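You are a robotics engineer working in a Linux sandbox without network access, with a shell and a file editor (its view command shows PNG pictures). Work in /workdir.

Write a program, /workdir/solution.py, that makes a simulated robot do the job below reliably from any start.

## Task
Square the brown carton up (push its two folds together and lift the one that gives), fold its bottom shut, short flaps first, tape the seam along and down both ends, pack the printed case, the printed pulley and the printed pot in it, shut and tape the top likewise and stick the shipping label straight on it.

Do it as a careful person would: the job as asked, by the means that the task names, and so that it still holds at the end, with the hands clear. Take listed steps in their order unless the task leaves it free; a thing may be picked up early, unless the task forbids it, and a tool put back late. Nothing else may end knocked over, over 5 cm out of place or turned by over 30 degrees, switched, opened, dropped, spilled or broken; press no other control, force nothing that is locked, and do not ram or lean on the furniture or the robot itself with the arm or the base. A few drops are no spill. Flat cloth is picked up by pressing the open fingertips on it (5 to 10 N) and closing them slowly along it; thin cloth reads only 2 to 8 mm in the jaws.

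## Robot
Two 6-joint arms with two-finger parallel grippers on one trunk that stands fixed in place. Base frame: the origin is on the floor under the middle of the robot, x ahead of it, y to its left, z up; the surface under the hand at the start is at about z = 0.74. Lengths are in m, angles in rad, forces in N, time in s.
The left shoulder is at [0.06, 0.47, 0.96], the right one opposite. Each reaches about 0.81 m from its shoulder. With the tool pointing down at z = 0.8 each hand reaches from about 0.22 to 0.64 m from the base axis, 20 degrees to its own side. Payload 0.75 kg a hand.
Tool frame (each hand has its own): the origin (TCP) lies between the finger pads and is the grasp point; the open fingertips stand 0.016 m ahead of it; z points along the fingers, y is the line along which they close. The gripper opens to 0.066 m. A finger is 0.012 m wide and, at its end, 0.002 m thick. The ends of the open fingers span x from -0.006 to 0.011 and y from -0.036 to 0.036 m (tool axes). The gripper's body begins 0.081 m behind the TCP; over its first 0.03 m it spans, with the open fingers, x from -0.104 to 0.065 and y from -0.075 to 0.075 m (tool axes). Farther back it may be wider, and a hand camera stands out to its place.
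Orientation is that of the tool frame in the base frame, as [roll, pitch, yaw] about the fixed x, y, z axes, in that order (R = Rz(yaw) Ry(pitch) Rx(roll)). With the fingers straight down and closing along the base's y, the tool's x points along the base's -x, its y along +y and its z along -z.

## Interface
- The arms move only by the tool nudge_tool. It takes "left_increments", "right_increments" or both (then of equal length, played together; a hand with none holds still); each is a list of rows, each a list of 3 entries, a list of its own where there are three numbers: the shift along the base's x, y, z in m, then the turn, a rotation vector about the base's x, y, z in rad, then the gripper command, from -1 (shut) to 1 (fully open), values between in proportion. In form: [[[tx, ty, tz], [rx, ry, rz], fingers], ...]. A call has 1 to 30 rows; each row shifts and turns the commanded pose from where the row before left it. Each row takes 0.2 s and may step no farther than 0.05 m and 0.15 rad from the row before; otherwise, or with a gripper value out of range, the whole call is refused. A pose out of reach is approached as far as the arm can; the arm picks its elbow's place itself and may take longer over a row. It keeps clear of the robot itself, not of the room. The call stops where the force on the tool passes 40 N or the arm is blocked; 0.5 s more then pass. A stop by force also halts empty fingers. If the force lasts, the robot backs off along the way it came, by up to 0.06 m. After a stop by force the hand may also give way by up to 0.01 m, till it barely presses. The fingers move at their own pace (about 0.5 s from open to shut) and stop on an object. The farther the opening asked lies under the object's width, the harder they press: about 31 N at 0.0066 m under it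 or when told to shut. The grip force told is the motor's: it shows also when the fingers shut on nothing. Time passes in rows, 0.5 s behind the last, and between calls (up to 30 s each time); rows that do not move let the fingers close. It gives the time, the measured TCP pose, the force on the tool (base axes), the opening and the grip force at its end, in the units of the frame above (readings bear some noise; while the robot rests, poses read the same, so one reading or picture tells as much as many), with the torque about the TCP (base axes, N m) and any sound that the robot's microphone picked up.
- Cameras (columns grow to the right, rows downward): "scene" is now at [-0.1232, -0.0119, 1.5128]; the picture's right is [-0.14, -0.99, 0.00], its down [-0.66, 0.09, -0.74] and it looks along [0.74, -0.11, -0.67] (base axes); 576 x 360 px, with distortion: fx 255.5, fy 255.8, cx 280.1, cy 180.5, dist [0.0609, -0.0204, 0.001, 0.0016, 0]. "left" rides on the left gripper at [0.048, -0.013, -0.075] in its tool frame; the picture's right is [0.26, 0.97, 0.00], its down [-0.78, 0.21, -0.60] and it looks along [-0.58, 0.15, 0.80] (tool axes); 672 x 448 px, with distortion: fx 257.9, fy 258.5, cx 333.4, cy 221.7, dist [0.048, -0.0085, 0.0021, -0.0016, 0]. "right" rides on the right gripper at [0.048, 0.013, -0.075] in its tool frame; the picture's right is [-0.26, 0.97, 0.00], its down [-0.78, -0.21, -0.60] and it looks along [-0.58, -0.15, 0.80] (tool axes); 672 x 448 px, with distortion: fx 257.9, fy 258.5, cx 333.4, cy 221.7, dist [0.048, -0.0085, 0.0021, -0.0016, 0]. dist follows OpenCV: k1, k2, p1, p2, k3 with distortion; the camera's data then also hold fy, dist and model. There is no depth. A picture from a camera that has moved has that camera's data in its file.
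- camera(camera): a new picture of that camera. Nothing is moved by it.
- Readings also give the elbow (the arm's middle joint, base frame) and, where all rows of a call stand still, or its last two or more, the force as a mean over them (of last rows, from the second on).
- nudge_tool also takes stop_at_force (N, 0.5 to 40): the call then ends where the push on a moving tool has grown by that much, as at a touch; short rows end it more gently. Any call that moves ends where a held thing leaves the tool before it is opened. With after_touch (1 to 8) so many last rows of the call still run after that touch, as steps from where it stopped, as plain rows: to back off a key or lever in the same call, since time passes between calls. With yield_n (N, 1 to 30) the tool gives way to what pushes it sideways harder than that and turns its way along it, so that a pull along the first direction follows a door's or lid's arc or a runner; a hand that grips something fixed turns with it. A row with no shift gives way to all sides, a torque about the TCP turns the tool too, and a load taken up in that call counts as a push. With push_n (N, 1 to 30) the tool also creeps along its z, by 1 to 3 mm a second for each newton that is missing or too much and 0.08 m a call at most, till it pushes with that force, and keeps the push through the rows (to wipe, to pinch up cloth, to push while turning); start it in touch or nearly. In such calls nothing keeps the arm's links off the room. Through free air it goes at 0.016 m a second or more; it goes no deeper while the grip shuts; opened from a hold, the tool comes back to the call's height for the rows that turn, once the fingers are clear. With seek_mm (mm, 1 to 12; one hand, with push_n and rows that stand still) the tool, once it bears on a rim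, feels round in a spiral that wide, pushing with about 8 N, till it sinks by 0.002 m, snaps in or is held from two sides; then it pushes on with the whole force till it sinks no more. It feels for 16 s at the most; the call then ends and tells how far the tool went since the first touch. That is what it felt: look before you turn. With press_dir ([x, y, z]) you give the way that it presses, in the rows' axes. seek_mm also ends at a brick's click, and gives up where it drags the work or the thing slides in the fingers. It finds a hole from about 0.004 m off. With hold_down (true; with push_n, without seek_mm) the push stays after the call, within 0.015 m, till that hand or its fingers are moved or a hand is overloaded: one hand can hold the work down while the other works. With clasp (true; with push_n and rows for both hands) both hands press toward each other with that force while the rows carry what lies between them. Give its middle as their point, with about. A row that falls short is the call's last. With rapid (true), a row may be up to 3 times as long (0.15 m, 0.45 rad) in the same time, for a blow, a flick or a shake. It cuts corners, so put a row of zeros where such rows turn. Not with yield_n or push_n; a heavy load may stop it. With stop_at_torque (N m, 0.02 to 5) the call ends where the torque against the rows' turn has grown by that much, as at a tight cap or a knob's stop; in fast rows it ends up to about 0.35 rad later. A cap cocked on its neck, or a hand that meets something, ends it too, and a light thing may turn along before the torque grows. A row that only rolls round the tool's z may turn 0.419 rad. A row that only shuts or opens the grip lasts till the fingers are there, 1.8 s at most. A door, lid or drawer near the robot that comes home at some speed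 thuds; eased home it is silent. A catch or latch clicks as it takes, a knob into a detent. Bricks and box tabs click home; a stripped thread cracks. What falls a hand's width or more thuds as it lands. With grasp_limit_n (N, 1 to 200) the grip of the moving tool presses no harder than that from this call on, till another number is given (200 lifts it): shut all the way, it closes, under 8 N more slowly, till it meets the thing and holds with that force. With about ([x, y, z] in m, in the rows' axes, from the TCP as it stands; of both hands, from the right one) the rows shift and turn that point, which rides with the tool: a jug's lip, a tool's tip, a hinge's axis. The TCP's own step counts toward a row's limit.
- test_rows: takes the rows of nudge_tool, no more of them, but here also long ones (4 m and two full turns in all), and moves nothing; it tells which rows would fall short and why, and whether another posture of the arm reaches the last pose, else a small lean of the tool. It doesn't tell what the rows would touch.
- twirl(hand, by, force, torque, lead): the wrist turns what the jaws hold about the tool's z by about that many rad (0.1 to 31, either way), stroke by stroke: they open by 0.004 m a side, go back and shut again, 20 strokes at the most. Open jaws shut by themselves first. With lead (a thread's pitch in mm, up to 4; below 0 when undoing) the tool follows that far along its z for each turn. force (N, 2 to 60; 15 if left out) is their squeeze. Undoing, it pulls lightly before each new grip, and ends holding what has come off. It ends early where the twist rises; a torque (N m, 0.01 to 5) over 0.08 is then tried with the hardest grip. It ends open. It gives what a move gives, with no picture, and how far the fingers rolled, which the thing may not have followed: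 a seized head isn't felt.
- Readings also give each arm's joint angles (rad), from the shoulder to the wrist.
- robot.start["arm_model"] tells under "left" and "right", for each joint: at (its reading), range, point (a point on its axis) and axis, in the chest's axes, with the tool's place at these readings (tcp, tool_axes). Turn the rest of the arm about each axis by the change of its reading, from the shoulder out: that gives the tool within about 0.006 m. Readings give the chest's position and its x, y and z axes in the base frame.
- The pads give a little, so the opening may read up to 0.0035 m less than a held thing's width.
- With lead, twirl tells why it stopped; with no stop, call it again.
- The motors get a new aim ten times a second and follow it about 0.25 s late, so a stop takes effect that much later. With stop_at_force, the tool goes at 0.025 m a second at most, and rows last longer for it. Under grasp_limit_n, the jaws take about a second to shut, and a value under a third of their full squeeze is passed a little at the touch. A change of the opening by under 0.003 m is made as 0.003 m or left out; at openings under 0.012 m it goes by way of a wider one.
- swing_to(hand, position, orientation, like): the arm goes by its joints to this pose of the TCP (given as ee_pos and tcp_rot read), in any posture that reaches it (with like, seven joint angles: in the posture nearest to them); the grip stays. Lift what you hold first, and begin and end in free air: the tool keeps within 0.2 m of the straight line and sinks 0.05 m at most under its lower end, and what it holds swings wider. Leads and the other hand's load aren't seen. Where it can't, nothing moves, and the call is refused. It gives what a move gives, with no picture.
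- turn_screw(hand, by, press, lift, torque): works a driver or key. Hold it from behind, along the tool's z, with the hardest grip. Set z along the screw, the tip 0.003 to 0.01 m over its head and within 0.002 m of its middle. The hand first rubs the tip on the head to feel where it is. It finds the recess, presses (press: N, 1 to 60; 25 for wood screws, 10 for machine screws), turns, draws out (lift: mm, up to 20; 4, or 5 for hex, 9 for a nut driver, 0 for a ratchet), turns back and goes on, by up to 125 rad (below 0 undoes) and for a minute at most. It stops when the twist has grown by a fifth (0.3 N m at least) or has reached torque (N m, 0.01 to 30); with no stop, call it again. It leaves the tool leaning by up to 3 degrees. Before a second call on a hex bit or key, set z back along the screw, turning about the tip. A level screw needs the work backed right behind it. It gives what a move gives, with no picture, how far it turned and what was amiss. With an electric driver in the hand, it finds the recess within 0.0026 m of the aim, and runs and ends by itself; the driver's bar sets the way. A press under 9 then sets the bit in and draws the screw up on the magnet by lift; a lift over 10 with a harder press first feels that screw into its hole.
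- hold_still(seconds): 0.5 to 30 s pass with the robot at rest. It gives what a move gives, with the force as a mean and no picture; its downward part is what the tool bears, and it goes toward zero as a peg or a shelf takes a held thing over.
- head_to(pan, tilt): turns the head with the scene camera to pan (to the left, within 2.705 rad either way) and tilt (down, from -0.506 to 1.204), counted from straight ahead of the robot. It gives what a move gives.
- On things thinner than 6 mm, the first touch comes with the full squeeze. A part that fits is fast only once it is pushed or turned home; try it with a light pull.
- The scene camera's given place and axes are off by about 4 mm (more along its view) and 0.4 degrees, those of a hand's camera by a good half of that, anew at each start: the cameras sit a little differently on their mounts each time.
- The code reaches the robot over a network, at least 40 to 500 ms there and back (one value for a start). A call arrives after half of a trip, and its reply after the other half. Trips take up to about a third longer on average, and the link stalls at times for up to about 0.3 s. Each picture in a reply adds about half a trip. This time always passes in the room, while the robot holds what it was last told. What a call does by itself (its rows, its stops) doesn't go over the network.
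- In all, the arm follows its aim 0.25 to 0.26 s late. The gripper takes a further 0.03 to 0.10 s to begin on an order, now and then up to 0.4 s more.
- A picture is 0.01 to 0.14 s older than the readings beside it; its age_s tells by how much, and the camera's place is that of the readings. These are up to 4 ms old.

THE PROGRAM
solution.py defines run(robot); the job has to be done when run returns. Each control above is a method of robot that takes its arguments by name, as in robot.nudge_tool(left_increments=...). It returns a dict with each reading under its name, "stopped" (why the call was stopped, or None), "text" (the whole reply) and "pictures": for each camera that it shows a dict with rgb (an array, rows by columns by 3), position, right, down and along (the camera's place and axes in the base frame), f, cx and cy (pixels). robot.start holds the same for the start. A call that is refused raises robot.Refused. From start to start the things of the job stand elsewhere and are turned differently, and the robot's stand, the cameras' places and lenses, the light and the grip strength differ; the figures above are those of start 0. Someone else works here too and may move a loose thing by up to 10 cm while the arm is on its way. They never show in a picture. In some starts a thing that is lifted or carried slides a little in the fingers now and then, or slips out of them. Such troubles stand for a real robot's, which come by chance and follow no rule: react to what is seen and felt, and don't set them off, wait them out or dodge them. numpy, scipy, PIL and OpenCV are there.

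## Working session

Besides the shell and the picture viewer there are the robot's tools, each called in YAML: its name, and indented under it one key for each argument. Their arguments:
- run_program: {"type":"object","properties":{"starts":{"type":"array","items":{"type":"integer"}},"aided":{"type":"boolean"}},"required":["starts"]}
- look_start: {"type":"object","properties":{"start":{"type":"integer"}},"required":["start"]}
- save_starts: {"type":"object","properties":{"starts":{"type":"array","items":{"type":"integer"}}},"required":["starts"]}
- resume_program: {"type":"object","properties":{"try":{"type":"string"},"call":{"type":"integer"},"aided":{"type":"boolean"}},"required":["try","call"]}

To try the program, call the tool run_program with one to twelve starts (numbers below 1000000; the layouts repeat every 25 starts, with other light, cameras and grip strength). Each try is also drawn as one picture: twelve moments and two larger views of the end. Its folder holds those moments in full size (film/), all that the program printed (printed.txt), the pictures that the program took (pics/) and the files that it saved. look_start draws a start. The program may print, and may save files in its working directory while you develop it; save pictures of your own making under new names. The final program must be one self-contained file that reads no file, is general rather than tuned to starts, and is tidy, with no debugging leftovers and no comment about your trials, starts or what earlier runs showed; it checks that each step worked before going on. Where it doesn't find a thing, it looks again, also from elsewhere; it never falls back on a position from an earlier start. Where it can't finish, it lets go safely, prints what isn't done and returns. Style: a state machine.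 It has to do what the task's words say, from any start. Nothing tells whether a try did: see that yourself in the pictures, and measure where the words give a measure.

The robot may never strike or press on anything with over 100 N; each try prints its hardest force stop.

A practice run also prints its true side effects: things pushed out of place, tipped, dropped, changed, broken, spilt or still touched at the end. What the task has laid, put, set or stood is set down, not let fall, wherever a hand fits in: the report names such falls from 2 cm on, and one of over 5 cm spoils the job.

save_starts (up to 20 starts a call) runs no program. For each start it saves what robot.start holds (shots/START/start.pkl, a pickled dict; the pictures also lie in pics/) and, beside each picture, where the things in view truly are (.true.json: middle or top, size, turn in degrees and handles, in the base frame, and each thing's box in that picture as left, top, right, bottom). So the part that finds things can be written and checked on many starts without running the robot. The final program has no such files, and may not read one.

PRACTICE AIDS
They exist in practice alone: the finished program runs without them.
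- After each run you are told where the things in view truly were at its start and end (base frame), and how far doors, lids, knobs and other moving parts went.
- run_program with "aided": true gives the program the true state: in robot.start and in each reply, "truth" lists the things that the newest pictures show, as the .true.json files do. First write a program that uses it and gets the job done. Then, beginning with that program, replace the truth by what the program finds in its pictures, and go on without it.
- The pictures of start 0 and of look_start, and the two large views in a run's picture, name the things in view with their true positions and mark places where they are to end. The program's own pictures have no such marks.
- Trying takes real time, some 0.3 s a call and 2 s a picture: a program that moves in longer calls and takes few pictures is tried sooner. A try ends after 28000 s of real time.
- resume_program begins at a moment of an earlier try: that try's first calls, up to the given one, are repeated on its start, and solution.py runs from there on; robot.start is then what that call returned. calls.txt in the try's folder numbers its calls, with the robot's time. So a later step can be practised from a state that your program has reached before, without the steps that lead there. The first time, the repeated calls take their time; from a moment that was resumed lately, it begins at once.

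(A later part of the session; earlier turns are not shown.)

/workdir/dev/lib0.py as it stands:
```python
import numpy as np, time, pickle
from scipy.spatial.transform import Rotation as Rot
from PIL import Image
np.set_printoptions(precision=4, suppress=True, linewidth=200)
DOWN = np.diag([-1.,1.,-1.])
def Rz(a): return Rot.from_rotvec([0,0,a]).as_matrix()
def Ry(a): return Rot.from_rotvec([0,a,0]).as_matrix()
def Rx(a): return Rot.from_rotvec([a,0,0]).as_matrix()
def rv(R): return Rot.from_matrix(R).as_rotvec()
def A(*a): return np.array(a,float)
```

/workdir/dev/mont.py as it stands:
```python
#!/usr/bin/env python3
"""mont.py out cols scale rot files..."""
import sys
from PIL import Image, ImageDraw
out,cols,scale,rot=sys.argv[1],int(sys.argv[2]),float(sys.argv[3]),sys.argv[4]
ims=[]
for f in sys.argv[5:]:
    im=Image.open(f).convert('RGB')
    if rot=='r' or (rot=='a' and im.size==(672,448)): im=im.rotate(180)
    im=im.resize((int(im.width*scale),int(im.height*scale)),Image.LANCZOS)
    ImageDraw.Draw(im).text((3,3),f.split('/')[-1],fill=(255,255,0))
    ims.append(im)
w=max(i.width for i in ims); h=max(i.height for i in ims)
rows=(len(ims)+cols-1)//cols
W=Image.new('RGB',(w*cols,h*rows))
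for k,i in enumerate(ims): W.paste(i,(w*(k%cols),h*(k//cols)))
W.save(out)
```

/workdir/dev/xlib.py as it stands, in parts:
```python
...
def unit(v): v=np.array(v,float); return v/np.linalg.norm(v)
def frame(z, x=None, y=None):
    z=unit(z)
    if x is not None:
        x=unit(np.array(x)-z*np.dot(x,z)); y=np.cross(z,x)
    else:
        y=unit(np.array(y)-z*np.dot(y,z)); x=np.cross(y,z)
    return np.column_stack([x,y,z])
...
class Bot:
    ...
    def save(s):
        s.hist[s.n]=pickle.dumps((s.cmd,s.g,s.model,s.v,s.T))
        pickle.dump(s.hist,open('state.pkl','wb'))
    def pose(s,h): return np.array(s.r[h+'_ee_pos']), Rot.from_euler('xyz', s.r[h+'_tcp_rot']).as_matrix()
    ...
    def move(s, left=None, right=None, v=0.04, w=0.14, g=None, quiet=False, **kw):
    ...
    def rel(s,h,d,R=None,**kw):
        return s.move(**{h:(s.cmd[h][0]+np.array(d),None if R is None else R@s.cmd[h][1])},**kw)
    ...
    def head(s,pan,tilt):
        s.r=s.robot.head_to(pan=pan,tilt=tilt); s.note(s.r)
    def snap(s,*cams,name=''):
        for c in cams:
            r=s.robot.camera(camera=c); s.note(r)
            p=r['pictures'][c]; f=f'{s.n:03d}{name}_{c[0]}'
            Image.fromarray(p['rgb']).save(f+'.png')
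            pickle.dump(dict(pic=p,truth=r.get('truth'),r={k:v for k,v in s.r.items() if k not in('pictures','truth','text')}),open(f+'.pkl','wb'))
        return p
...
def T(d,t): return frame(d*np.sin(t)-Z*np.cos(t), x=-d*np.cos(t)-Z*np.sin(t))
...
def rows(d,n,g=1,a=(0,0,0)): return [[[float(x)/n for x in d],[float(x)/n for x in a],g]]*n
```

View /tmp/a.png

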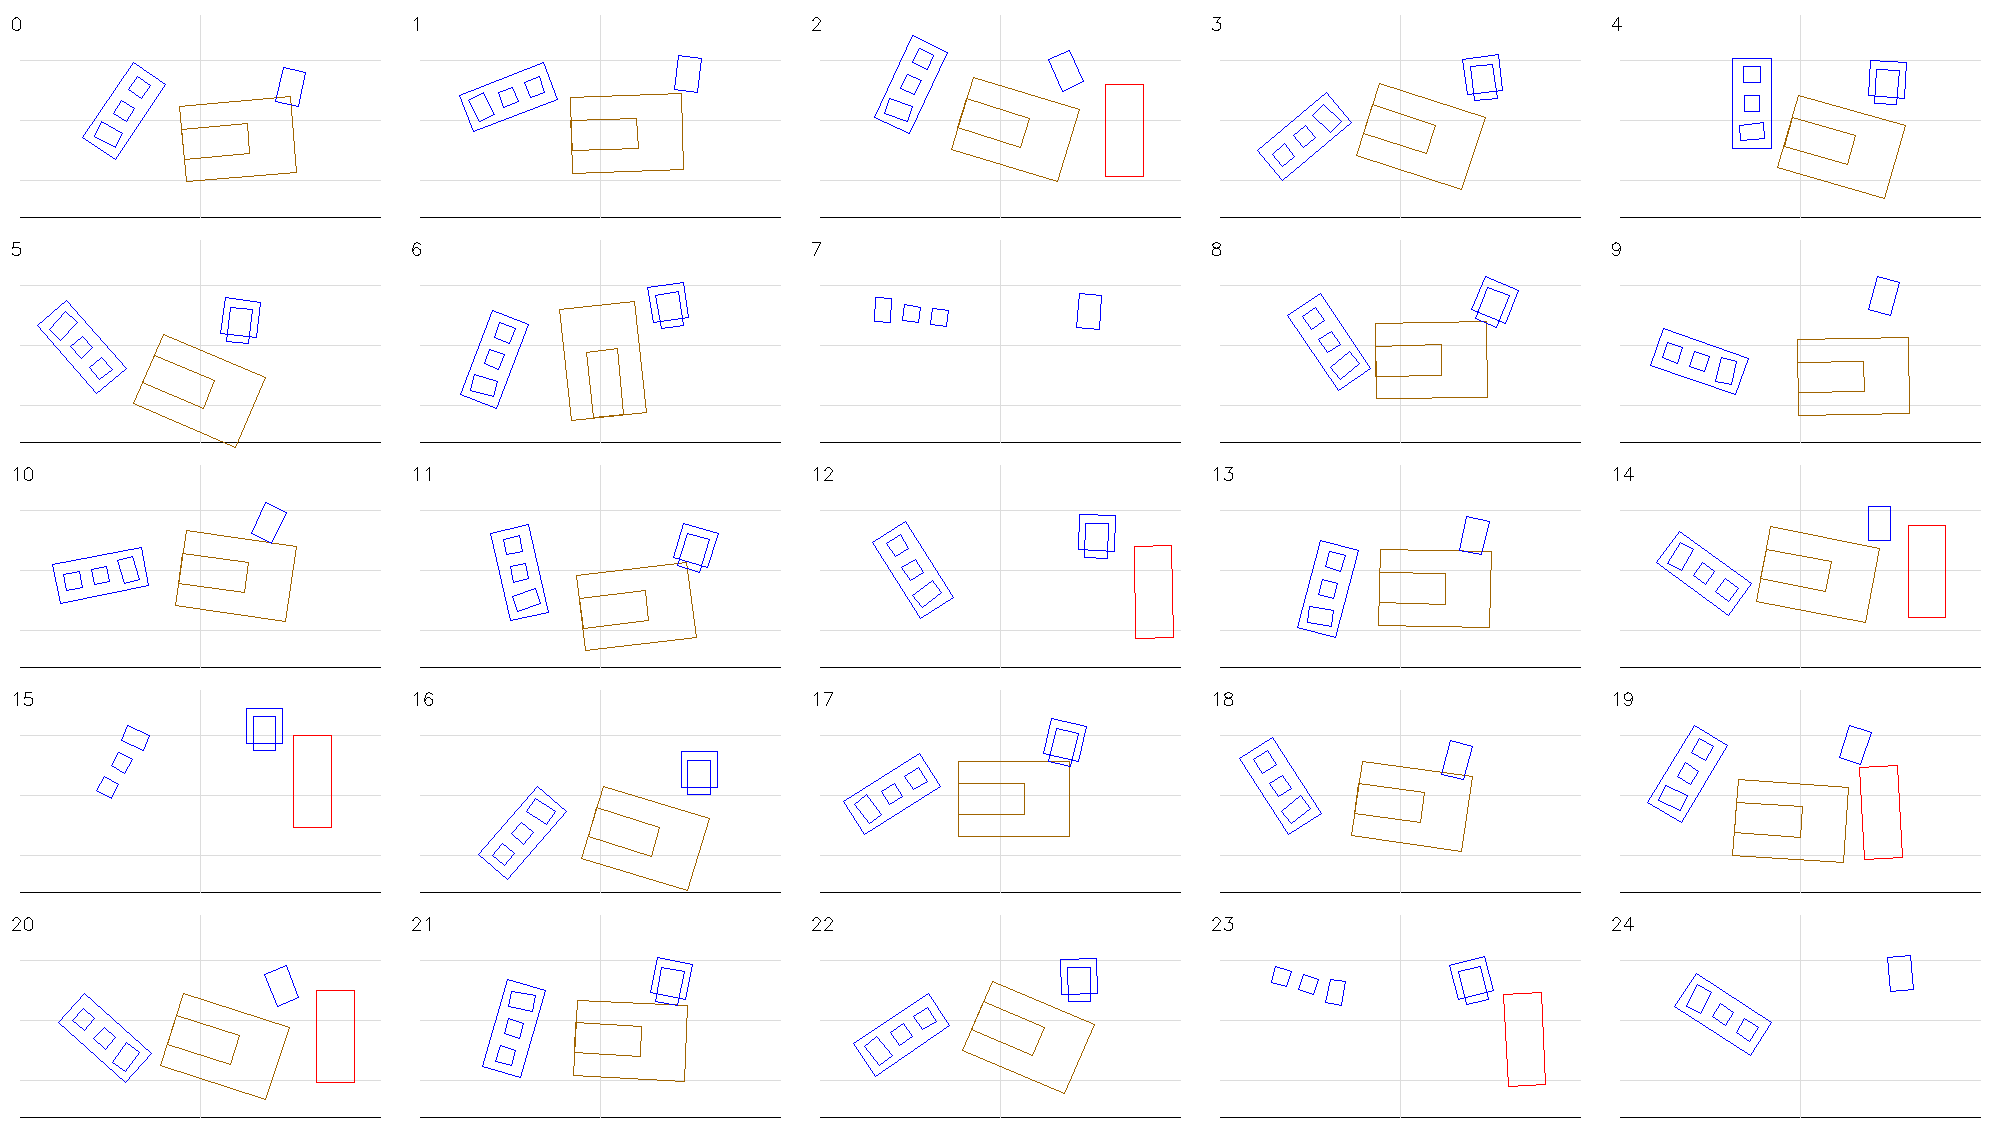

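View /tmp/b.png

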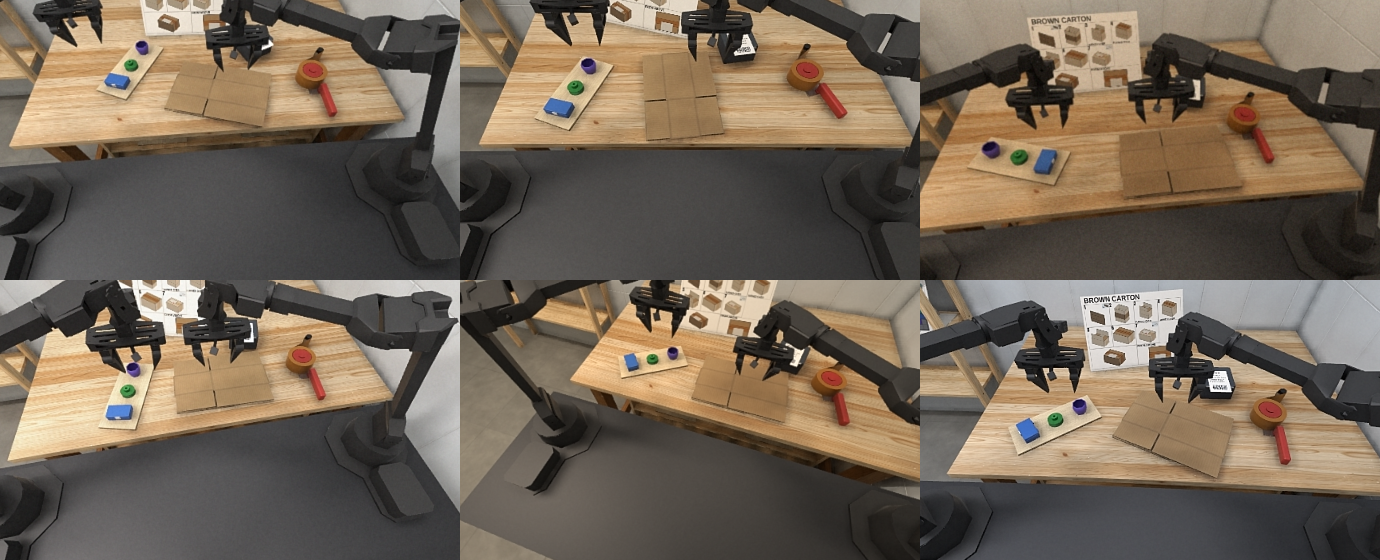

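```bash
cd /workdir; cat > dev/st.py <<'E'
exec(open('/workdir/dev/xlib.py').read())
TIP=A(0.004,0,0.016)
def cframe(b):
    """true carton frame: centre of the tube, columns u v w; theta"""
    S={k:b.T[k] for k in b.seen if k in b.T}
    th=b.T['left wall']['now'] if 'left wall' in S else 180-b.T['back wall']['now'] if 'back wall' in S else b.T['right wall']['now'] if 'right wall' in S else 90
    e=A(np.cos(rad(th)),0,np.sin(rad(th))); P=[];Q=[];D=[];E=[]
    M={'front':(-0.075*e,0.0505,-X),'back':(0.075*e,0.0505,X),'left':(-0.11*X,0.0465,e),'right':(0.11*X,0.0465,-e)}
    for s_,(p,hv,ax) in M.items():
        for n,sg in (('bottom',-1),('top',1)):
            t=S.get(f'{s_} {n} flap')
            if t: P.append(p+sg*hv*Y); Q.append(t['pivot']); D.append(-sg*ax); E.append(t['axis'])
    if len(P)<2: print('  !! no frame'); return b.v['cf']
    for n in ('left wall','back wall'):
        if n in S: D.append(-Y); E.append(S[n]['axis'])
    P,Q,D,E=map(np.array,(P,Q,D,E))
    R=Rot.align_vectors(np.vstack([Q-Q.mean(0),0.05*E]),np.vstack([P-P.mean(0),0.05*D]))[0].as_matrix()
    b.v['cf']=(Q.mean(0)-R@P.mean(0),R,th); return b.v['cf']
def show(b,tag=''):
    c,R,th=cframe(b)
    fl=' '.join(n[0].upper()+':'+'/'.join((f"{b.T[k]['now']:.0f}" if k in b.seen else '?') for k in [f'{s} {n} flap' for s in('left','right','front','back')]) for n in('bottom','top'))
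    F=' '.join(str(np.round(b.r[h+'_ft_force']).astype(int)) for h in H if h+'_ft_force' in b.r)
    print(f" #{b.n} {tag} th={th:.0f} c={c.round(3)} u={R[:,0].round(2)} v={R[:,1].round(2)} {fl} {F}")
def hand(tip,R,pt=TIP): return (np.array(tip)-R@pt,R)
def sync(b,*hs):
    for h in hs or H: b.cmd[h]=(b.pose(h)[0],b.cmd[h][1])
    b.save()
def fork(d,t,side):
    z=d*np.sin(t)-Z*np.cos(t); return frame(z,x=side)
E
cat > solution.py <<'E'
exec(open('/workdir/dev/st.py').read())
def run(robot):
    b=Bot(robot); b.head(-0.1,0.85)
    c=A(*b.T['brown carton']['centre']); c[2]=0.74; a=rad(b.T['brown carton']['yaw'])
    u=A(np.cos(a),np.sin(a),0); v=np.cross(Z,u)
    RL=T(u,rad(28)); RR=fork(-u,rad(30),-v); sg=np.sign(RR[:,1]@u); LOW=A(0.004,sg*0.034,0.016); tl=A(0,0,0.016)
    L0=c-0.11*u; R0=c+0.26*u
    b.go(left=hand(L0-0.02*u+0.06*Z,RL,tl), right=hand(R0+0.02*u+0.06*Z,RR,LOW),quiet=True)
    b.move(left=hand(L0-0.02*u+0.015*Z,RL,tl), right=hand(R0+0.02*u+0.015*Z,RR,LOW),quiet=True)
    b.raw(left_increments=rows([0,0,0],8),right_increments=rows([0,0,0],8),push_n=3,press_dir=[0,0,-1])
    b.raw(left_increments=rows(0.03*u,6),right_increments=rows(-0.03*u,6),push_n=3,press_dir=[0,0,-1]); show(b)
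    PL=b.pose('left')[0]+RL@tl; PR=b.pose('right')[0]+RR@LOW
    print('tips',(PL-c)@u,(PR-c)@u,PL[2],PR[2])
    b.cmd['left']=(b.pose('left')[0]+0.008*u-0.004*Z,RL); b.cmd['right']=(b.pose('right')[0]-0.008*u-0.004*Z,RR)
    for up,sq in ((0.012,0.012),(0.025,0.016),(0.035,0.022)):
        b.move(left=hand(PL+sq*u-0.004*Z,RL,tl),right=hand(PR-sq*u+up*Z,RR,LOW),v=0.008,quiet=True); show(b)
        if b.v['cf'][2]>8: break
    else: b.snap('scene','right'); return
    def at(th,sh):
        e=np.cos(rad(th))*u+np.sin(rad(th))*Z; f=min(1,th/60)
        R=fork(-u,rad(30+15*th/90),-v)
        return hand(PL+(0.008+sh)*u-0.004*Z,RL,tl),hand(PR+sh*u-0.15*u+0.15*e-0.045*f*Z-(0.010-0.012*np.sin(rad(2*th)))*u,R,LOW)
    for ths in ((25,35,45),(55,65),(75,83,90)):
        P=[at(t,0.07*t/90) for t in ths]
        b.move(left=[p[0] for p in P],right=[p[1] for p in P],v=0.012,quiet=True); show(b)
    b.snap('scene')
    b.rel('left',-0.04*u+0.04*Z,quiet=True); show(b,'left off')
    c,R,th=cframe(b); u,v,w=R.T
    Hn=c-0.11*u-0.0465*v; Hn[2]=0.81; RL=T(unit(u*0.866+v*0.5),rad(52))
    def arc(angs,r=0.05,off=0.006):
        return [hand(Hn+r*(-np.cos(rad(a))*v+np.sin(rad(a))*u)+off*(-np.cos(rad(a))*u-np.sin(rad(a))*v),RL) for a in angs]
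    b.go(left=arc([0],off=0.04)[0],g={'left':-1},quiet=True); b.snap('left')
    for an in ((0,20,40),(60,75),(90,),(105,),(120,)):
        b.move(left=arc(an),v=0.012,quiet=True); show(b,an)
    b.snap('scene')
    b.move(left=arc([90,60,30,0]),v=0.02,quiet=True); show(b)
    b.rel('left',-0.04*u+0.08*Z,quiet=True)
    b.rel('right',0.04*u+0.06*Z,v=0.015,quiet=True); show(b); b.snap('scene')
E
```

```text
(no output)
```

run_program:
  starts: [26]
  aided: true

```text
start 26: the program ran to its end; ended at 15 s after 10 calls; force stops 0; side effects: carton right is still touched; carton left is still touched; picture: runs/026_start26/film.png
truly, at the start (base frame, m): brown carton middle [0.452, -0.015, 0.742], turned -88.0 degrees; printed case middle [0.542, 0.395, 0.763], turned -153.0 degrees; brown carton inside top [0.407, -0.016, 0.818], turned -88.0 degrees; printed pulley middle [0.576, 0.306, 0.764], turned -159.0 degrees; printed pot middle [0.609, 0.218, 0.769], turned -159.0 degrees; shipping label middle [0.654, -0.294, 0.815], turned -97.0 degrees; brown carton front bottom flap middle [0.363, -0.018, 0.742], turned to 0.0 degrees (shut 90.0, open 0.0); brown carton left bottom flap middle [0.366, 0.017, 0.748], turned to 0.0 degrees (shut 90.0, open 0.0); brown carton back bottom flap middle [0.368, -0.168, 0.751], turned to 0.0 degrees (shut 90.0, open 0.0); brown carton left wall middle [0.451, 0.02, 0.748], turned to 2.0 degrees (shut 90.0, open 0.0); brown carton back wall middle [0.457, -0.165, 0.751], turned to 178.0 degrees (shut 90.0, open 0.0); brown carton left top flap middle [0.535, 0.023, 0.748], turned to 0.0 degrees (shut 90.0, open 0.0); brown carton front top flap middle [0.541, -0.012, 0.742], turned to 0.0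 degrees (shut 90.0, open 0.0); brown carton back top flap middle [0.546, -0.162, 0.751], turned to 0.0 degrees (shut 90.0, open 0.0); parts board middle [0.576, 0.306, 0.744], turned -159.0 degrees
truly, at the end (base frame, m): brown carton middle [0.456, -0.014, 0.747], turned -90.0 degrees; printed case middle [0.542, 0.395, 0.763], turned -153.0 degrees; brown carton inside top [0.411, -0.011, 0.824], turned -90.0 degrees; printed pulley middle [0.576, 0.306, 0.764], turned -159.0 degrees; printed pot middle [0.609, 0.218, 0.769], turned -159.0 degrees; shipping label middle [0.654, -0.294, 0.815], turned -97.0 degrees; brown carton right wall middle [0.457, -0.199, 0.759], turned to 2.0 degrees (shut 90.0, open 0.0); brown carton left wall middle [0.456, 0.021, 0.752], turned to 2.0 degrees (shut 90.0, open 0.0); brown carton back wall middle [0.456, -0.164, 0.764], turned to 178.0 degrees (shut 90.0, open 0.0); brown carton right bottom flap middle [0.372, -0.199, 0.759], turned to -0.0 degrees (shut 90.0, open 0.0); brown carton right top flap middle [0.542, -0.199, 0.759], turned to -0.0 degrees (shut 90.0, open 0.0); brown carton left top flap middle [0.541, 0.022, 0.752], turned to 0.0 degrees (shut 90.0, open 0.0); brown carton left bottom flap middle [0.371, 0.021, 0.752], turned to 0.0 degrees (shut 90.0, open 0.0); brown carton back bottom flap middle [0.368, -0.164, 0.764], turned to 0.0 degrees (shut 90.0, open 0.0); brown carton back top flap middle [0.545, -0.163, 0.764], turned to 0.0 degrees (shut 90.0, open 0.0); brown carton front bottom flap middle [0.367, -0.015, 0.747], turned to 0.0 degrees (shut 90.0, open 0.0)
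truly, parts that move: brown carton front bottom flap turns from 90 (shut) to 0 (open) degrees: 0 at the start, 0 to 0 on the way, 0 at the end; brown carton left bottom flap turns from 90 (shut) to 0 (open) degrees: 0 at the start, 0 to 0 on the way, 0 at the end; brown carton back bottom flap turns from 90 (shut) to 0 (open) degrees: 0 at the start, 0 to 0 on the way, 0 at the end; brown carton left wall turns from 90 (shut) to 0 (open) degrees: 2 at the start, 2 to 2 on the way, 2 at the end; brown carton back wall turns from 90 (shut) to 0 (open) degrees: 178 at the start, 178 to 178 on the way, 178 at the end; brown carton left top flap turns from 90 (shut) to 0 (open) degrees: 0 at the start, 0 to 0 on the way, 0 at the end; brown carton front top flap turns from 90 (shut) to 0 (open) degrees: 0 at the start, 0 to 0 on the way, 0 at the end; brown carton back top flap turns from 90 (shut) to 0 (open) degrees: 0 at the start, 0 to 0 on the way, 0 at the end
 #5  th=2 c=[ 0.455 -0.087  0.747] u=[ 0.03 -1.    0.01] v=[1.   0.03 0.  ] B:0/?/0/0 T:0/?/0/0 [-9 12  7] [-9 -8  4]
tips -0.11072336973112527 0.26053087752220666 0.7450728385142572 0.744243593539449
 #6  th=2 c=[ 0.453 -0.088  0.747] u=[ 0.01 -1.    0.01] v=[1.   0.01 0.  ] B:0/?/0/0 T:0/?/0/0 [-9 13  7] [ 1 -6 -6]
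 #7  th=2 c=[ 0.453 -0.089  0.752] u=[ 0.   -1.    0.03] v=[1. 0. 0.] B:0/?/0/0 T:0/?/0/0 [-8 16  8] [ -2 -10  -7]
 #8  th=2 c=[ 0.456 -0.089  0.756] u=[ 0.   -1.    0.06] v=[ 1.  0. -0.] B:0/?/0/0 T:0/?/0/0 [-10  20  10] [ -2 -14  -7]
```

```bash
cd /workdir; cat > solution.py <<'E'
exec(open('/workdir/dev/st.py').read())
def run(robot):
    b=Bot(robot,('021_start26',35)); 
    print({h:b.pose(h)[0] for h in H})
    b.move(left=(b.cmd['left'][0]+A(0,0.03,0.1),None),right=(b.cmd['right'][0]+A(0,-0.05,0.06),None),g={'left':1,'right':1},quiet=True)
    b.snap('scene'); show(b)
    c,R,th0=cframe(b); u,v,w=R.T; u=unit(u*A(1,1,0)); v=np.cross(Z,u)
    E=lambda th: np.cos(rad(th))*u+np.sin(rad(th))*Z
    c=c-0.075*E(th0); c[2]=0.7435
    RL=T(u,rad(28)); tl=A(0,0,0.016); RR=fork(-u,rad(30),-v); sg=np.sign(RR[:,1]@u); LOW=A(0.004,sg*0.034,0.016)
    def at(th,sh,back=0):
        R=fork(-u,rad(30+15*th/90),-v); up=0.068*np.sin(rad(30+15*th/90))
        drop=up+0.006
        return hand(c+(-0.111+sh+0.004-back)*u-0.003*Z+back*Z,RL,tl),hand(c+(0.11+sh+back)*u+0.15*E(th)-drop*Z+back*Z-0.004*u+0.006*u*(1-th/90),R,LOW)
    L,Rr=at(th0,0,0.04); b.go(left=L,right=Rr,quiet=True); b.snap('right')
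    L,Rr=at(th0,0,0); b.move(left=L,right=Rr,v=0.012); show(b)
    for ths in ((55,65),(75,83),(90,)):
        P=[at(t,0.05*(t-th0)/(90-th0)) for t in ths]
        b.move(left=[p[0] for p in P],right=[p[1] for p in P],v=0.012,quiet=True); show(b)
    b.snap('scene')
    b.rel('left',-0.04*u+0.04*Z,quiet=True); show(b,'left off')
    c,R,th=cframe(b); u,v,w=R.T
    Hn=c-0.11*u-0.0465*v; Hn[2]=0.81; RL=T(unit(u*0.866+v*0.5),rad(52))
    def arc(angs,r=0.05,off=0.006):
        return [hand(Hn+r*(-np.cos(rad(a))*v+np.sin(rad(a))*u)+off*(-np.cos(rad(a))*u-np.sin(rad(a))*v),RL) for a in angs]
    b.go(left=arc([0],off=0.04)[0],g={'left':-1},quiet=True); b.snap('left')
    for an in ((0,20,40),(60,75),(90,),(105,),(120,)):
        b.move(left=arc(an),v=0.012,quiet=True); show(b,an)
    b.snap('scene')
    b.move(left=arc([90,60,30,0]),v=0.02,quiet=True); show(b)
    b.rel('left',-0.04*u+0.08*Z,quiet=True)
    b.rel('right',0.04*u+0.06*Z,v=0.015,quiet=True); show(b); b.snap('scene')
E
```

```text
(no output)
```

resume_program:
  try: "runs/021_start26"
  call: 35
  aided: true

```text
start 26: the program ran to its end; ended at 105 s after 22 calls; force stops 2, the hardest at 40 N; side effects: none; picture: runs/027_start26/film.png
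truly, at the start (base frame, m): brown carton middle [0.452, -0.015, 0.742], turned -88.0 degrees; printed case middle [0.542, 0.395, 0.763], turned -153.0 degrees; brown carton inside top [0.407, -0.016, 0.818], turned -88.0 degrees; printed pulley middle [0.576, 0.306, 0.764], turned -159.0 degrees; printed pot middle [0.609, 0.218, 0.769], turned -159.0 degrees; shipping label middle [0.654, -0.294, 0.815], turned -97.0 degrees; brown carton front bottom flap middle [0.363, -0.018, 0.742], turned to 0.0 degrees (shut 90.0, open 0.0); brown carton left bottom flap middle [0.366, 0.017, 0.748], turned to 0.0 degrees (shut 90.0, open 0.0); brown carton back bottom flap middle [0.368, -0.168, 0.751], turned to 0.0 degrees (shut 90.0, open 0.0); brown carton left wall middle [0.451, 0.02, 0.748], turned to 2.0 degrees (shut 90.0, open 0.0); brown carton back wall middle [0.457, -0.165, 0.751], turned to 178.0 degrees (shut 90.0, open 0.0); brown carton left top flap middle [0.535, 0.023, 0.748], turned to 0.0 degrees (shut 90.0, open 0.0); brown carton front top flap middle [0.541, -0.012, 0.742], turned to 0.0 degrees (shut 90.0, open 0.0); brown carton back top flap middle [0.546, -0.162, 0.751], turned to 0.0 degrees (shut 90.0, open 0.0); parts board middle [0.576, 0.306, 0.744], turned -159.0 degrees
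truly, at the end (base frame, m): brown carton middle [0.47, -0.028, 0.742], turned -87.0 degrees; printed case middle [0.542, 0.395, 0.763], turned -153.0 degrees; brown carton inside top [0.425, -0.03, 0.818], turned -87.0 degrees; printed pulley middle [0.576, 0.306, 0.764], turned -159.0 degrees; printed pot middle [0.609, 0.218, 0.769], turned -159.0 degrees; shipping label middle [0.654, -0.294, 0.815], turned -97.0 degrees; brown carton right wall middle [0.479, -0.19, 0.797], turned to 46.7 degrees (shut 90.0, open 0.0); brown carton back wall middle [0.476, -0.13, 0.855], turned to 133.3 degrees (shut 90.0, open 0.0); brown carton left bottom flap middle [0.382, 0.027, 0.799], turned to 1.6 degrees (shut 90.0, open 0.0); brown carton right bottom flap middle [0.394, -0.195, 0.797], turned to 0.1 degrees (shut 90.0, open 0.0); brown carton right top flap middle [0.564, -0.186, 0.797], turned to -0.0 degrees (shut 90.0, open 0.0); brown carton back bottom flap middle [0.387, -0.135, 0.855], turned to 0.0 degrees (shut 90.0, open 0.0); brown carton back top flap middle [0.564, -0.125, 0.855], turned to 0.0 degrees (shut 90.0, open 0.0); brown carton left wall middle [0.467, 0.032, 0.8], turned to 46.7 degrees (shut 90.0, open 0.0); brown carton front bottom flap middle [0.381, -0.033, 0.742], turned to 0.2 degrees (shut 90.0, open 0.0); brown carton left top flap middle [0.551, 0.036, 0.799], turned to 0.8 degrees (shut 90.0, open 0.0)
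truly, parts that move: brown carton front bottom flap turns from 90 (shut) to 0 (open) degrees: 0 at the start, -0.3 to 0.9 on the way, 0.2 at the end; brown carton left bottom flap turns from 90 (shut) to 0 (open) degrees: 0 at the start, 0 to 3.3 on the way, 1.6 at the end; brown carton back bottom flap turns from 90 (shut) to 0 (open) degrees: 0 at the start, 0 to 0 on the way, 0 at the end; brown carton left wall turns from 90 (shut) to 0 (open) degrees: 2 at the start, 2 to 93.9 on the way, 46.7 at the end; brown carton back wall turns from 90 (shut) to 0 (open) degrees: 178 at the start, 86.1 to 178 on the way, 133.3 at the end; brown carton left top flap turns from 90 (shut) to 0 (open) degrees: 0 at the start, 0 to 0.8 on the way, 0.8 at the end; brown carton front top flap turns from 90 (shut) to 0 (open) degrees: 0 at the start, 0 to 1 on the way, 1 at the end; brown carton back top flap turns from 90 (shut) to 0 (open) degrees: 0 at the start, 0 to 0 on the way, 0 at the end
798] u=[ 0.07 -1.   -0.  ] v=[1.   0.07 0.  ] B:-0/0/1/0 T:1/-0/?/0 [-13  18  13] [-1 -9 -2]
  STOP stopped in row 3 (left hand): the force on the tool passed its limit at 40 N (the readings are from after the stop); the commanded pose is now the measured one
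 #42  th=50 c=[ 0.469 -0.09   0.803] u=[ 0.07 -1.    0.  ] v=[1.   0.07 0.  ] B:-0/0/1/0 T:1/-0/?/0 [ 7 -3  2] [ 2 -1  0]
  STOP stopped in row 5 (left hand): the force on the tool passed its limit at 40 N (the readings are from after the stop); the commanded pose is now the measured one
 #43  th=52 c=[ 0.472 -0.089  0.804] u=[ 0.08 -1.    0.  ] v=[1.   0.08 0.  ] B:-0/0/1/0 T:1/-0/?/0 [ 6 -2  4] [ 0 -2  0]
 #45 left off th=52 c=[ 0.472 -0.088  0.803] u=[ 0.07 -1.   -0.  ] v=[1.   0.07 0.  ] B:-0/0/1/0 T:1/-0/?/0 [ 9 -7 -6] [-1 -1 -1]
  !! no IK left
  !! IK left 0.0012 elbow 1.72 wrist 0.25 [ 0.92  0.47  2.11  3.02  0.35 -3.05]
  !! IK left 0.0097 elbow 1.85 wrist 0.21 [ 0.99  0.59  1.85  3.05  0.21 -3.05]
  >> left hand out of reach, approached as far as the arm can: row 4 (row 4: joint 4, 6 at its end (1 is at the shoulder); short by 0.009 m and 0.035 rad)
 #48 (0, 20, 40) th=52 c=[ 0.471 -0.088  0.803] u=[ 0.07 -1.    0.  ] v=[1.   0.07 0.  ] B:-0/0/1/0 T:1/-0/1/0 [-4  9  3] [-1 -1  1]
  !! IK left 0.008 elbow 1.72 wrist 0.14 [ 0.97  0.65  1.72  3.05  0.14 -3.05]
 #49 (60, 75) th=50 c=[ 0.477 -0.091  0.803] u=[ 0.04 -1.    0.01] v=[ 1.    0.04 -0.  ] B:3/0/0/0 T:1/-0/1/0 [-7 11  5] [ 4 -3  1]
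  !! IK left 0.0003 elbow 1.67 wrist 0.12 [ 0.95  0.68  1.67  2.97  0.12 -2.98]
 #50 (90,) th=48 c=[ 0.485 -0.094  0.803] u=[ 0.01 -1.    0.02] v=[ 1.    0.01 -0.  ] B:3/0/-0/0 T:1/-0/1/0 [-9 12  5] [ 5 -4  1]
  !! IK left 0.0 elbow 1.64 wrist 0.11 [ 0.92  0.69  1.64  2.75  0.11 -2.78]
 #51 (105,) th=46 c=[ 0.492 -0.096  0.804] u=[-0.02 -1.    0.04] v=[ 1.   -0.02 -0.  ] B:3/0/-0/0 T:1/-0/1/0 [-7 10  5] [ 3 -3  0]
  !! IK left 0.0 elbow 1.62 wrist 0.1 [ 0.9   0.7   1.62  2.52  0.11 -2.57]
 #52 (120,) th=46 c=[ 0.498 -0.096  0.804] u=[-0.07 -1.    0.04] v=[ 1.   -0.07  0.  ] B:3/0/-0/0 T:1/-0/1/0 [-6  9  5] [ 4 -2  0]
  !! IK left 0.0101 elbow 1.65 wrist 0.11 [ 0.97  0.53  1.99  3.05  0.28 -3.05]
 #54  th=46 c=[ 0.473 -0.079  0.799] u=[ 0.06 -1.   -0.  ] v=[1.   0.06 0.  ] B:2/0/0/0 T:1/-0/?/0 [ 4 -7 -6] [1 0 0]
  !! IK left 0.0035 elbow 2.04 wrist 0.13 [ 0.91  0.24  2.11  2.74  0.13 -2.78]
 #56  th=47 c=[ 0.473 -0.079  0.799] u=[ 0.06 -1.   -0.  ] v=[1.   0.06 0.  ] B:2/0/0/0 T:1/-0/?/0 [ 4 -6 -5] [-1  1 -6]
```

```bash
cd /workdir; head -12 runs/027_start26/printed.txt; python3 dev/mont.py /tmp/a.png 3 1.0 n runs/027_start26/film/0[1-6]*.png
```

```text
{'left': array([0.4427, 0.173 , 0.8249]), 'right': array([ 0.4636, -0.3085,  0.9199])}
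 #37  th=47 c=[ 0.456 -0.073  0.799] u=[ 0.11 -0.99 -0.01] v=[ 0.99  0.11 -0.  ] B:-0/0/?/0 T:1/-0/?/? [-1 -1 -5] [-1  0 -6]
#40 l [0.434 0.091 0.762] e[-4. -0.  7.] a[-0.  1. -0.] F[-6.  8.  9.] w0.0658 0.1
#40 r [ 0.474 -0.219  0.844] e[-2. -3.  6.] a[ 1.  0. -0.] F[-7. -3.  3.] w0.0661 0.1
 #40  th=41 c=[ 0.458 -0.08   0.793] u=[ 0.09 -1.   -0.  ] v=[1.   0.09 0.  ] B:-0/0/1/0 T:1/-0/?/0 [-6  8  9] [-7 -3  3]
 #41  th=46 c=[ 0.461 -0.089  0.798] u=[ 0.07 -1.   -0.  ] v=[1.   0.07 0.  ] B:-0/0/1/0 T:1/-0/?/0 [-13  18  13] [-1 -9 -2]
  STOP stopped in row 3 (left hand): the force on the tool passed its limit at 40 N (the readings are from after the stop); the commanded pose is now the measured one
 #42  th=50 c=[ 0.469 -0.09   0.803] u=[ 0.07 -1.    0.  ] v=[1.   0.07 0.  ] B:-0/0/1/0 T:1/-0/?/0 [ 7 -3  2] [ 2 -1  0]
  STOP stopped in row 5 (left hand): the force on the tool passed its limit at 40 N (the readings are from after the stop); the commanded pose is now the measured one
 #43  th=52 c=[ 0.472 -0.089  0.804] u=[ 0.08 -1.    0.  ] v=[1.   0.08 0.  ] B:-0/0/1/0 T:1/-0/?/0 [ 6 -2  4] [ 0 -2  0]
 #45 left off th=52 c=[ 0.472 -0.088  0.803] u=[ 0.07 -1.   -0.  ] v=[1.   0.07 0.  ] B:-0/0/1/0 T:1/-0/?/0 [ 9 -7 -6] [-1 -1 -1]
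  !! no IK left
```

View /tmp/a.png

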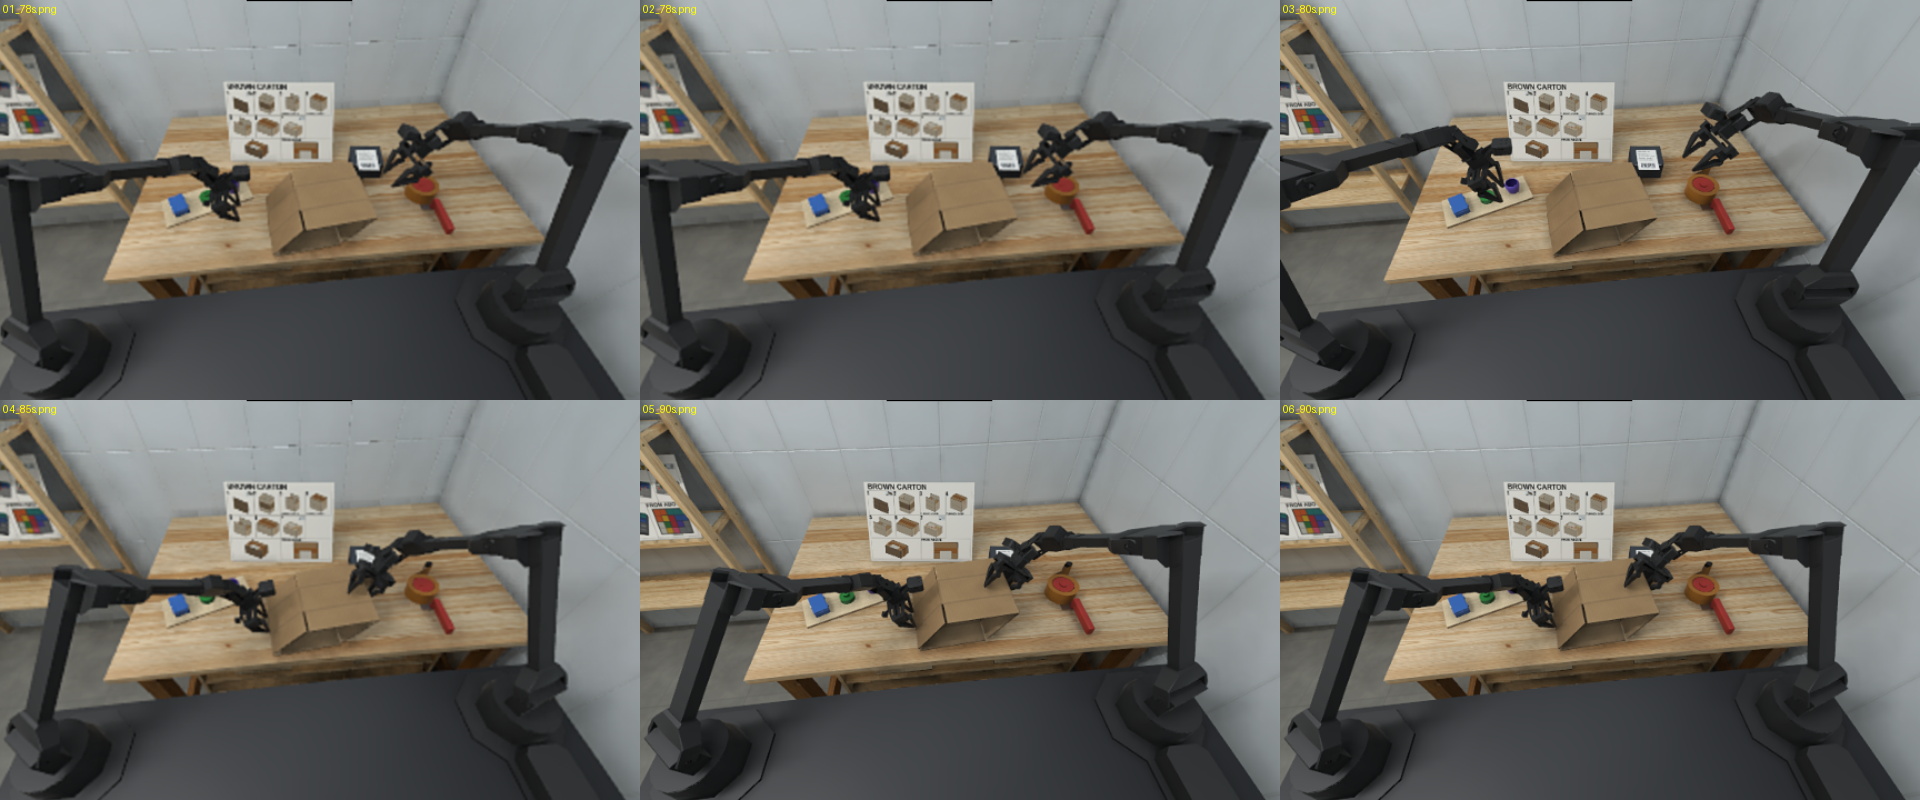

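```bash
cd /workdir; cat > solution.py <<'E'
exec(open('/workdir/dev/st.py').read())
def run(robot):
    b=Bot(robot,('021_start26',35)); 
    b.move(left=(b.cmd['left'][0]+A(0,0.03,0.1),None),right=(b.cmd['right'][0]+A(0,-0.05,0.06),None),g={'left':1,'right':1},quiet=True)
    b.snap('scene')
    c,R,th0=cframe(b); u,v,w=R.T; u=unit(u*A(1,1,0)); v=np.cross(Z,u)
    E=lambda th: np.cos(rad(th))*u+np.sin(rad(th))*Z
    c=c-0.075*E(th0); c[2]=0.7435
    RL=T(u,rad(28)); tl=A(0,0,0.016); RR=fork(-u,rad(30),-v); sg=np.sign(RR[:,1]@u); LOW=A(0.004,sg*0.034,0.016)
    def at(th,sh,back=0):
        R=fork(-u,rad(30+15*th/90),-v); up=0.068*np.sin(rad(30+15*th/90))
        drop=up+0.004
        return hand(c+(-0.111+sh-back)*u+0.018*E(th)+back*Z,RL,tl),hand(c+(0.11+sh+back)*u+0.15*E(th)-drop*Z+back*Z-0.004*u+0.006*u*(1-th/90),R,LOW)
    L,Rr=at(th0,0,0.04); b.go(left=L,right=Rr,quiet=True)
    L,Rr=at(th0,0,0); b.move(left=L,right=Rr,v=0.012,quiet=True); show(b)
    for ths in ((55,65),(75,83),(90,)):
        P=[at(t,0.05*(t-th0)/(90-th0)) for t in ths]
        b.move(left=[p[0] for p in P],right=[p[1] for p in P],v=0.012,quiet=True); show(b)
    b.snap('scene')
    b.rel('left',-0.05*u+0.05*Z,quiet=True); show(b,'left off')
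    c,R,th=cframe(b); u,v,w=R.T
    Hn=c-0.11*u-0.0465*v; Hn[2]=0.81; RL=T(unit(u*A(1,1,0)),rad(50))
    def arc(angs,r=0.055,off=0.006):
        return [hand(Hn+r*(-np.cos(rad(a))*v+np.sin(rad(a))*u)+off*(-np.cos(rad(a))*u-np.sin(rad(a))*v),RL) for a in angs]
    b.go(left=arc([0],off=0.04)[0],g={'left':-1},quiet=True); b.snap('left')
    for an in ((0,20,40),(60,75),(90,)):
        b.move(left=arc(an),v=0.012,quiet=True); show(b,an)
    b.snap('scene')
    b.move(left=arc([70,40,0]),v=0.02,quiet=True); show(b)
    b.rel('left',-0.04*u+0.08*Z,quiet=True)
    b.rel('right',0.04*u+0.06*Z,v=0.015,quiet=True); show(b); b.snap('scene')
E
```

```text
(no output)
```

resume_program:
  try: "runs/021_start26"
  call: 35
  aided: true

```text
start 26: the program ran to its end; ended at 102 s after 19 calls; force stops 1, the hardest at 40 N; side effects: none; picture: runs/028_start26/film.png
truly, at the start (base frame, m): brown carton middle [0.452, -0.015, 0.742], turned -88.0 degrees; printed case middle [0.542, 0.395, 0.763], turned -153.0 degrees; brown carton inside top [0.407, -0.016, 0.818], turned -88.0 degrees; printed pulley middle [0.576, 0.306, 0.764], turned -159.0 degrees; printed pot middle [0.609, 0.218, 0.769], turned -159.0 degrees; shipping label middle [0.654, -0.294, 0.815], turned -97.0 degrees; brown carton front bottom flap middle [0.363, -0.018, 0.742], turned to 0.0 degrees (shut 90.0, open 0.0); brown carton left bottom flap middle [0.366, 0.017, 0.748], turned to 0.0 degrees (shut 90.0, open 0.0); brown carton back bottom flap middle [0.368, -0.168, 0.751], turned to 0.0 degrees (shut 90.0, open 0.0); brown carton left wall middle [0.451, 0.02, 0.748], turned to 2.0 degrees (shut 90.0, open 0.0); brown carton back wall middle [0.457,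 -0.165, 0.751], turned to 178.0 degrees (shut 90.0, open 0.0); brown carton left top flap middle [0.535, 0.023, 0.748], turned to 0.0 degrees (shut 90.0, open 0.0); brown carton front top flap middle [0.541, -0.012, 0.742], turned to 0.0 degrees (shut 90.0, open 0.0); brown carton back top flap middle [0.546, -0.162, 0.751], turned to 0.0 degrees (shut 90.0, open 0.0); parts board middle [0.576, 0.306, 0.744], turned -159.0 degrees
truly, at the end (base frame, m): brown carton middle [0.469, -0.025, 0.742], turned -81.0 degrees; printed case middle [0.542, 0.395, 0.763], turned -153.0 degrees; brown carton inside top [0.425, -0.032, 0.818], turned -81.0 degrees; printed pulley middle [0.576, 0.306, 0.764], turned -159.0 degrees; printed pot middle [0.609, 0.218, 0.769], turned -159.0 degrees; shipping label middle [0.654, -0.294, 0.815], turned -97.0 degrees; brown carton back wall middle [0.486, -0.142, 0.838], turned to 142.2 degrees (shut 90.0, open 0.0); brown carton right wall middle [0.494, -0.194, 0.788], turned to 37.8 degrees (shut 90.0, open 0.0); brown carton left bottom flap middle [0.377, 0.013, 0.79], turned to 1.5 degrees (shut 90.0, open 0.0); brown carton back bottom flap middle [0.398, -0.155, 0.838], turned to 0.0 degrees (shut 90.0, open 0.0); brown carton right bottom flap middle [0.41, -0.206, 0.789], turned to 0.8 degrees (shut 90.0, open 0.0); brown carton left wall middle [0.461, 0.026, 0.791], turned to 37.8 degrees (shut 90.0, open 0.0); brown carton back top flap middle [0.574, -0.129, 0.838], turned to 0.0 degrees (shut 90.0, open 0.0); brown carton right top flap middle [0.578, -0.181, 0.788], turned to -0.0 degrees (shut 90.0, open 0.0); brown carton front bottom flap middle [0.381, -0.038, 0.742], turned to 0.1 degrees (shut 90.0, open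 0.0); brown carton left top flap middle [0.545, 0.039, 0.791], turned to 0.5 degrees (shut 90.0, open 0.0)
truly, parts that move: brown carton front bottom flap turns from 90 (shut) to 0 (open) degrees: 0 at the start, -2.1 to 0.9 on the way, 0.1 at the end; brown carton left bottom flap turns from 90 (shut) to 0 (open) degrees: 0 at the start, 0 to 5.6 on the way, 1.5 at the end; brown carton back bottom flap turns from 90 (shut) to 0 (open) degrees: 0 at the start, 0 to 0 on the way, 0 at the end; brown carton left wall turns from 90 (shut) to 0 (open) degrees: 2 at the start, 2 to 93.9 on the way, 37.8 at the end; brown carton back wall turns from 90 (shut) to 0 (open) degrees: 178 at the start, 86.1 to 178 on the way, 142.2 at the end; brown carton left top flap turns from 90 (shut) to 0 (open) degrees: 0 at the start, 0 to 0.8 on the way, 0.5 at the end; brown carton front top flap turns from 90 (shut) to 0 (open) degrees: 0 at the start, 0 to 1 on the way, 0.7 at the end; brown carton back top flap turns from 90 (shut) to 0 (open) degrees: 0 at the start, 0 to 0 on the way, 0 at the end
 #39  th=36 c=[ 0.457 -0.076  0.788] u=[ 0.1  -0.99 -0.  ] v=[0.99 0.1  0.  ] B:-0/0/1/0 T:1/-0/?/0 [-7  8  6] [-4 -3  3]
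 #40  th=47 c=[ 0.458 -0.083  0.799] u=[ 0.07 -1.   -0.  ] v=[1.   0.07 0.  ] B:-0/0/1/0 T:1/-0/?/0 [-10  11   5] [-3 -4 -4]
 #41  th=53 c=[ 0.464 -0.082  0.804] u=[ 0.08 -1.   -0.  ] v=[1.   0.08 0.  ] B:-0/0/1/0 T:1/-0/?/0 [-16  30  15] [ -1 -21   1]
  STOP stopped in row 1 (left hand): the force on the tool passed its limit at 40 N (the readings are from after the stop); the commanded pose is now the measured one
 #42  th=54 c=[ 0.467 -0.081  0.806] u=[ 0.09 -1.    0.  ] v=[1.   0.09 0.  ] B:-0/0/1/0 T:1/-0/?/0 [ 2 -1  2] [3 0 1]
 #44 left off th=54 c=[ 0.467 -0.081  0.805] u=[ 0.08 -1.    0.  ] v=[1.   0.08 0.  ] B:-0/0/1/0 T:1/-0/1/0 [ 9 -6 -4] [2 0 0]
 #47 (0, 20, 40) th=46 c=[ 0.475 -0.09   0.806] u=[ 0.11 -0.99  0.05] v=[ 0.99  0.11 -0.01] B:6/0/-2/0 T:1/-0/1/0 [-9 13  4] [ 4 -5  2]
 #48 (60, 75) th=31 c=[ 0.496 -0.103  0.814] u=[ 0.12 -0.98  0.17] v=[ 0.99  0.12 -0.01] B:4/1/-2/0 T:1/-0/?/0 [-11  11   6] [ 4 -4  1]
 #49 (90,) th=29 c=[ 0.504 -0.105  0.816] u=[ 0.09 -0.98  0.2 ] v=[ 1.    0.09 -0.  ] B:3/1/-1/0 T:1/-0/?/0 [-10  11   5] [ 3 -4  0]
 #51  th=41 c=[ 0.482 -0.078  0.805] u=[ 0.18 -0.98  0.07] v=[0.98 0.18 0.  ] B:2/1/-0/0 T:0/-0/1/0 [ 6 -8 -6] [2 0 0]
 #53  th=38 c=[ 0.477 -0.084  0.79 ] u=[ 0.15 -0.99 -0.  ] v=[0.99 0.15 0.  ] B:2/1/0/0 T:0/-0/?/0 [ 6 -7 -5] [-1  1 -6]
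```

```bash
cd /workdir; ls runs/028_start26/film; python3 - <<'E'
from PIL import Image
import glob
fs=sorted(glob.glob('/workdir/runs/028_start26/film/*.png'))[2:8]
W=Image.new('RGB',(660*3,420*2))
for i,f in enumerate(fs):
    m=Image.open(f); W.paste(m.crop((200,130,420,270)).resize((660,420),Image.LANCZOS),(660*(i%3),420*(i//3)))
W.save('/tmp/a.png')
E
```

```text
00_68s.png
01_78s.png
02_78s.png
03_80s.png
04_85s.png
05_88s.png
06_88s.png
07_95s.png
08_97s.png
09_102s.png
10_102s.png
11_102s.png
```

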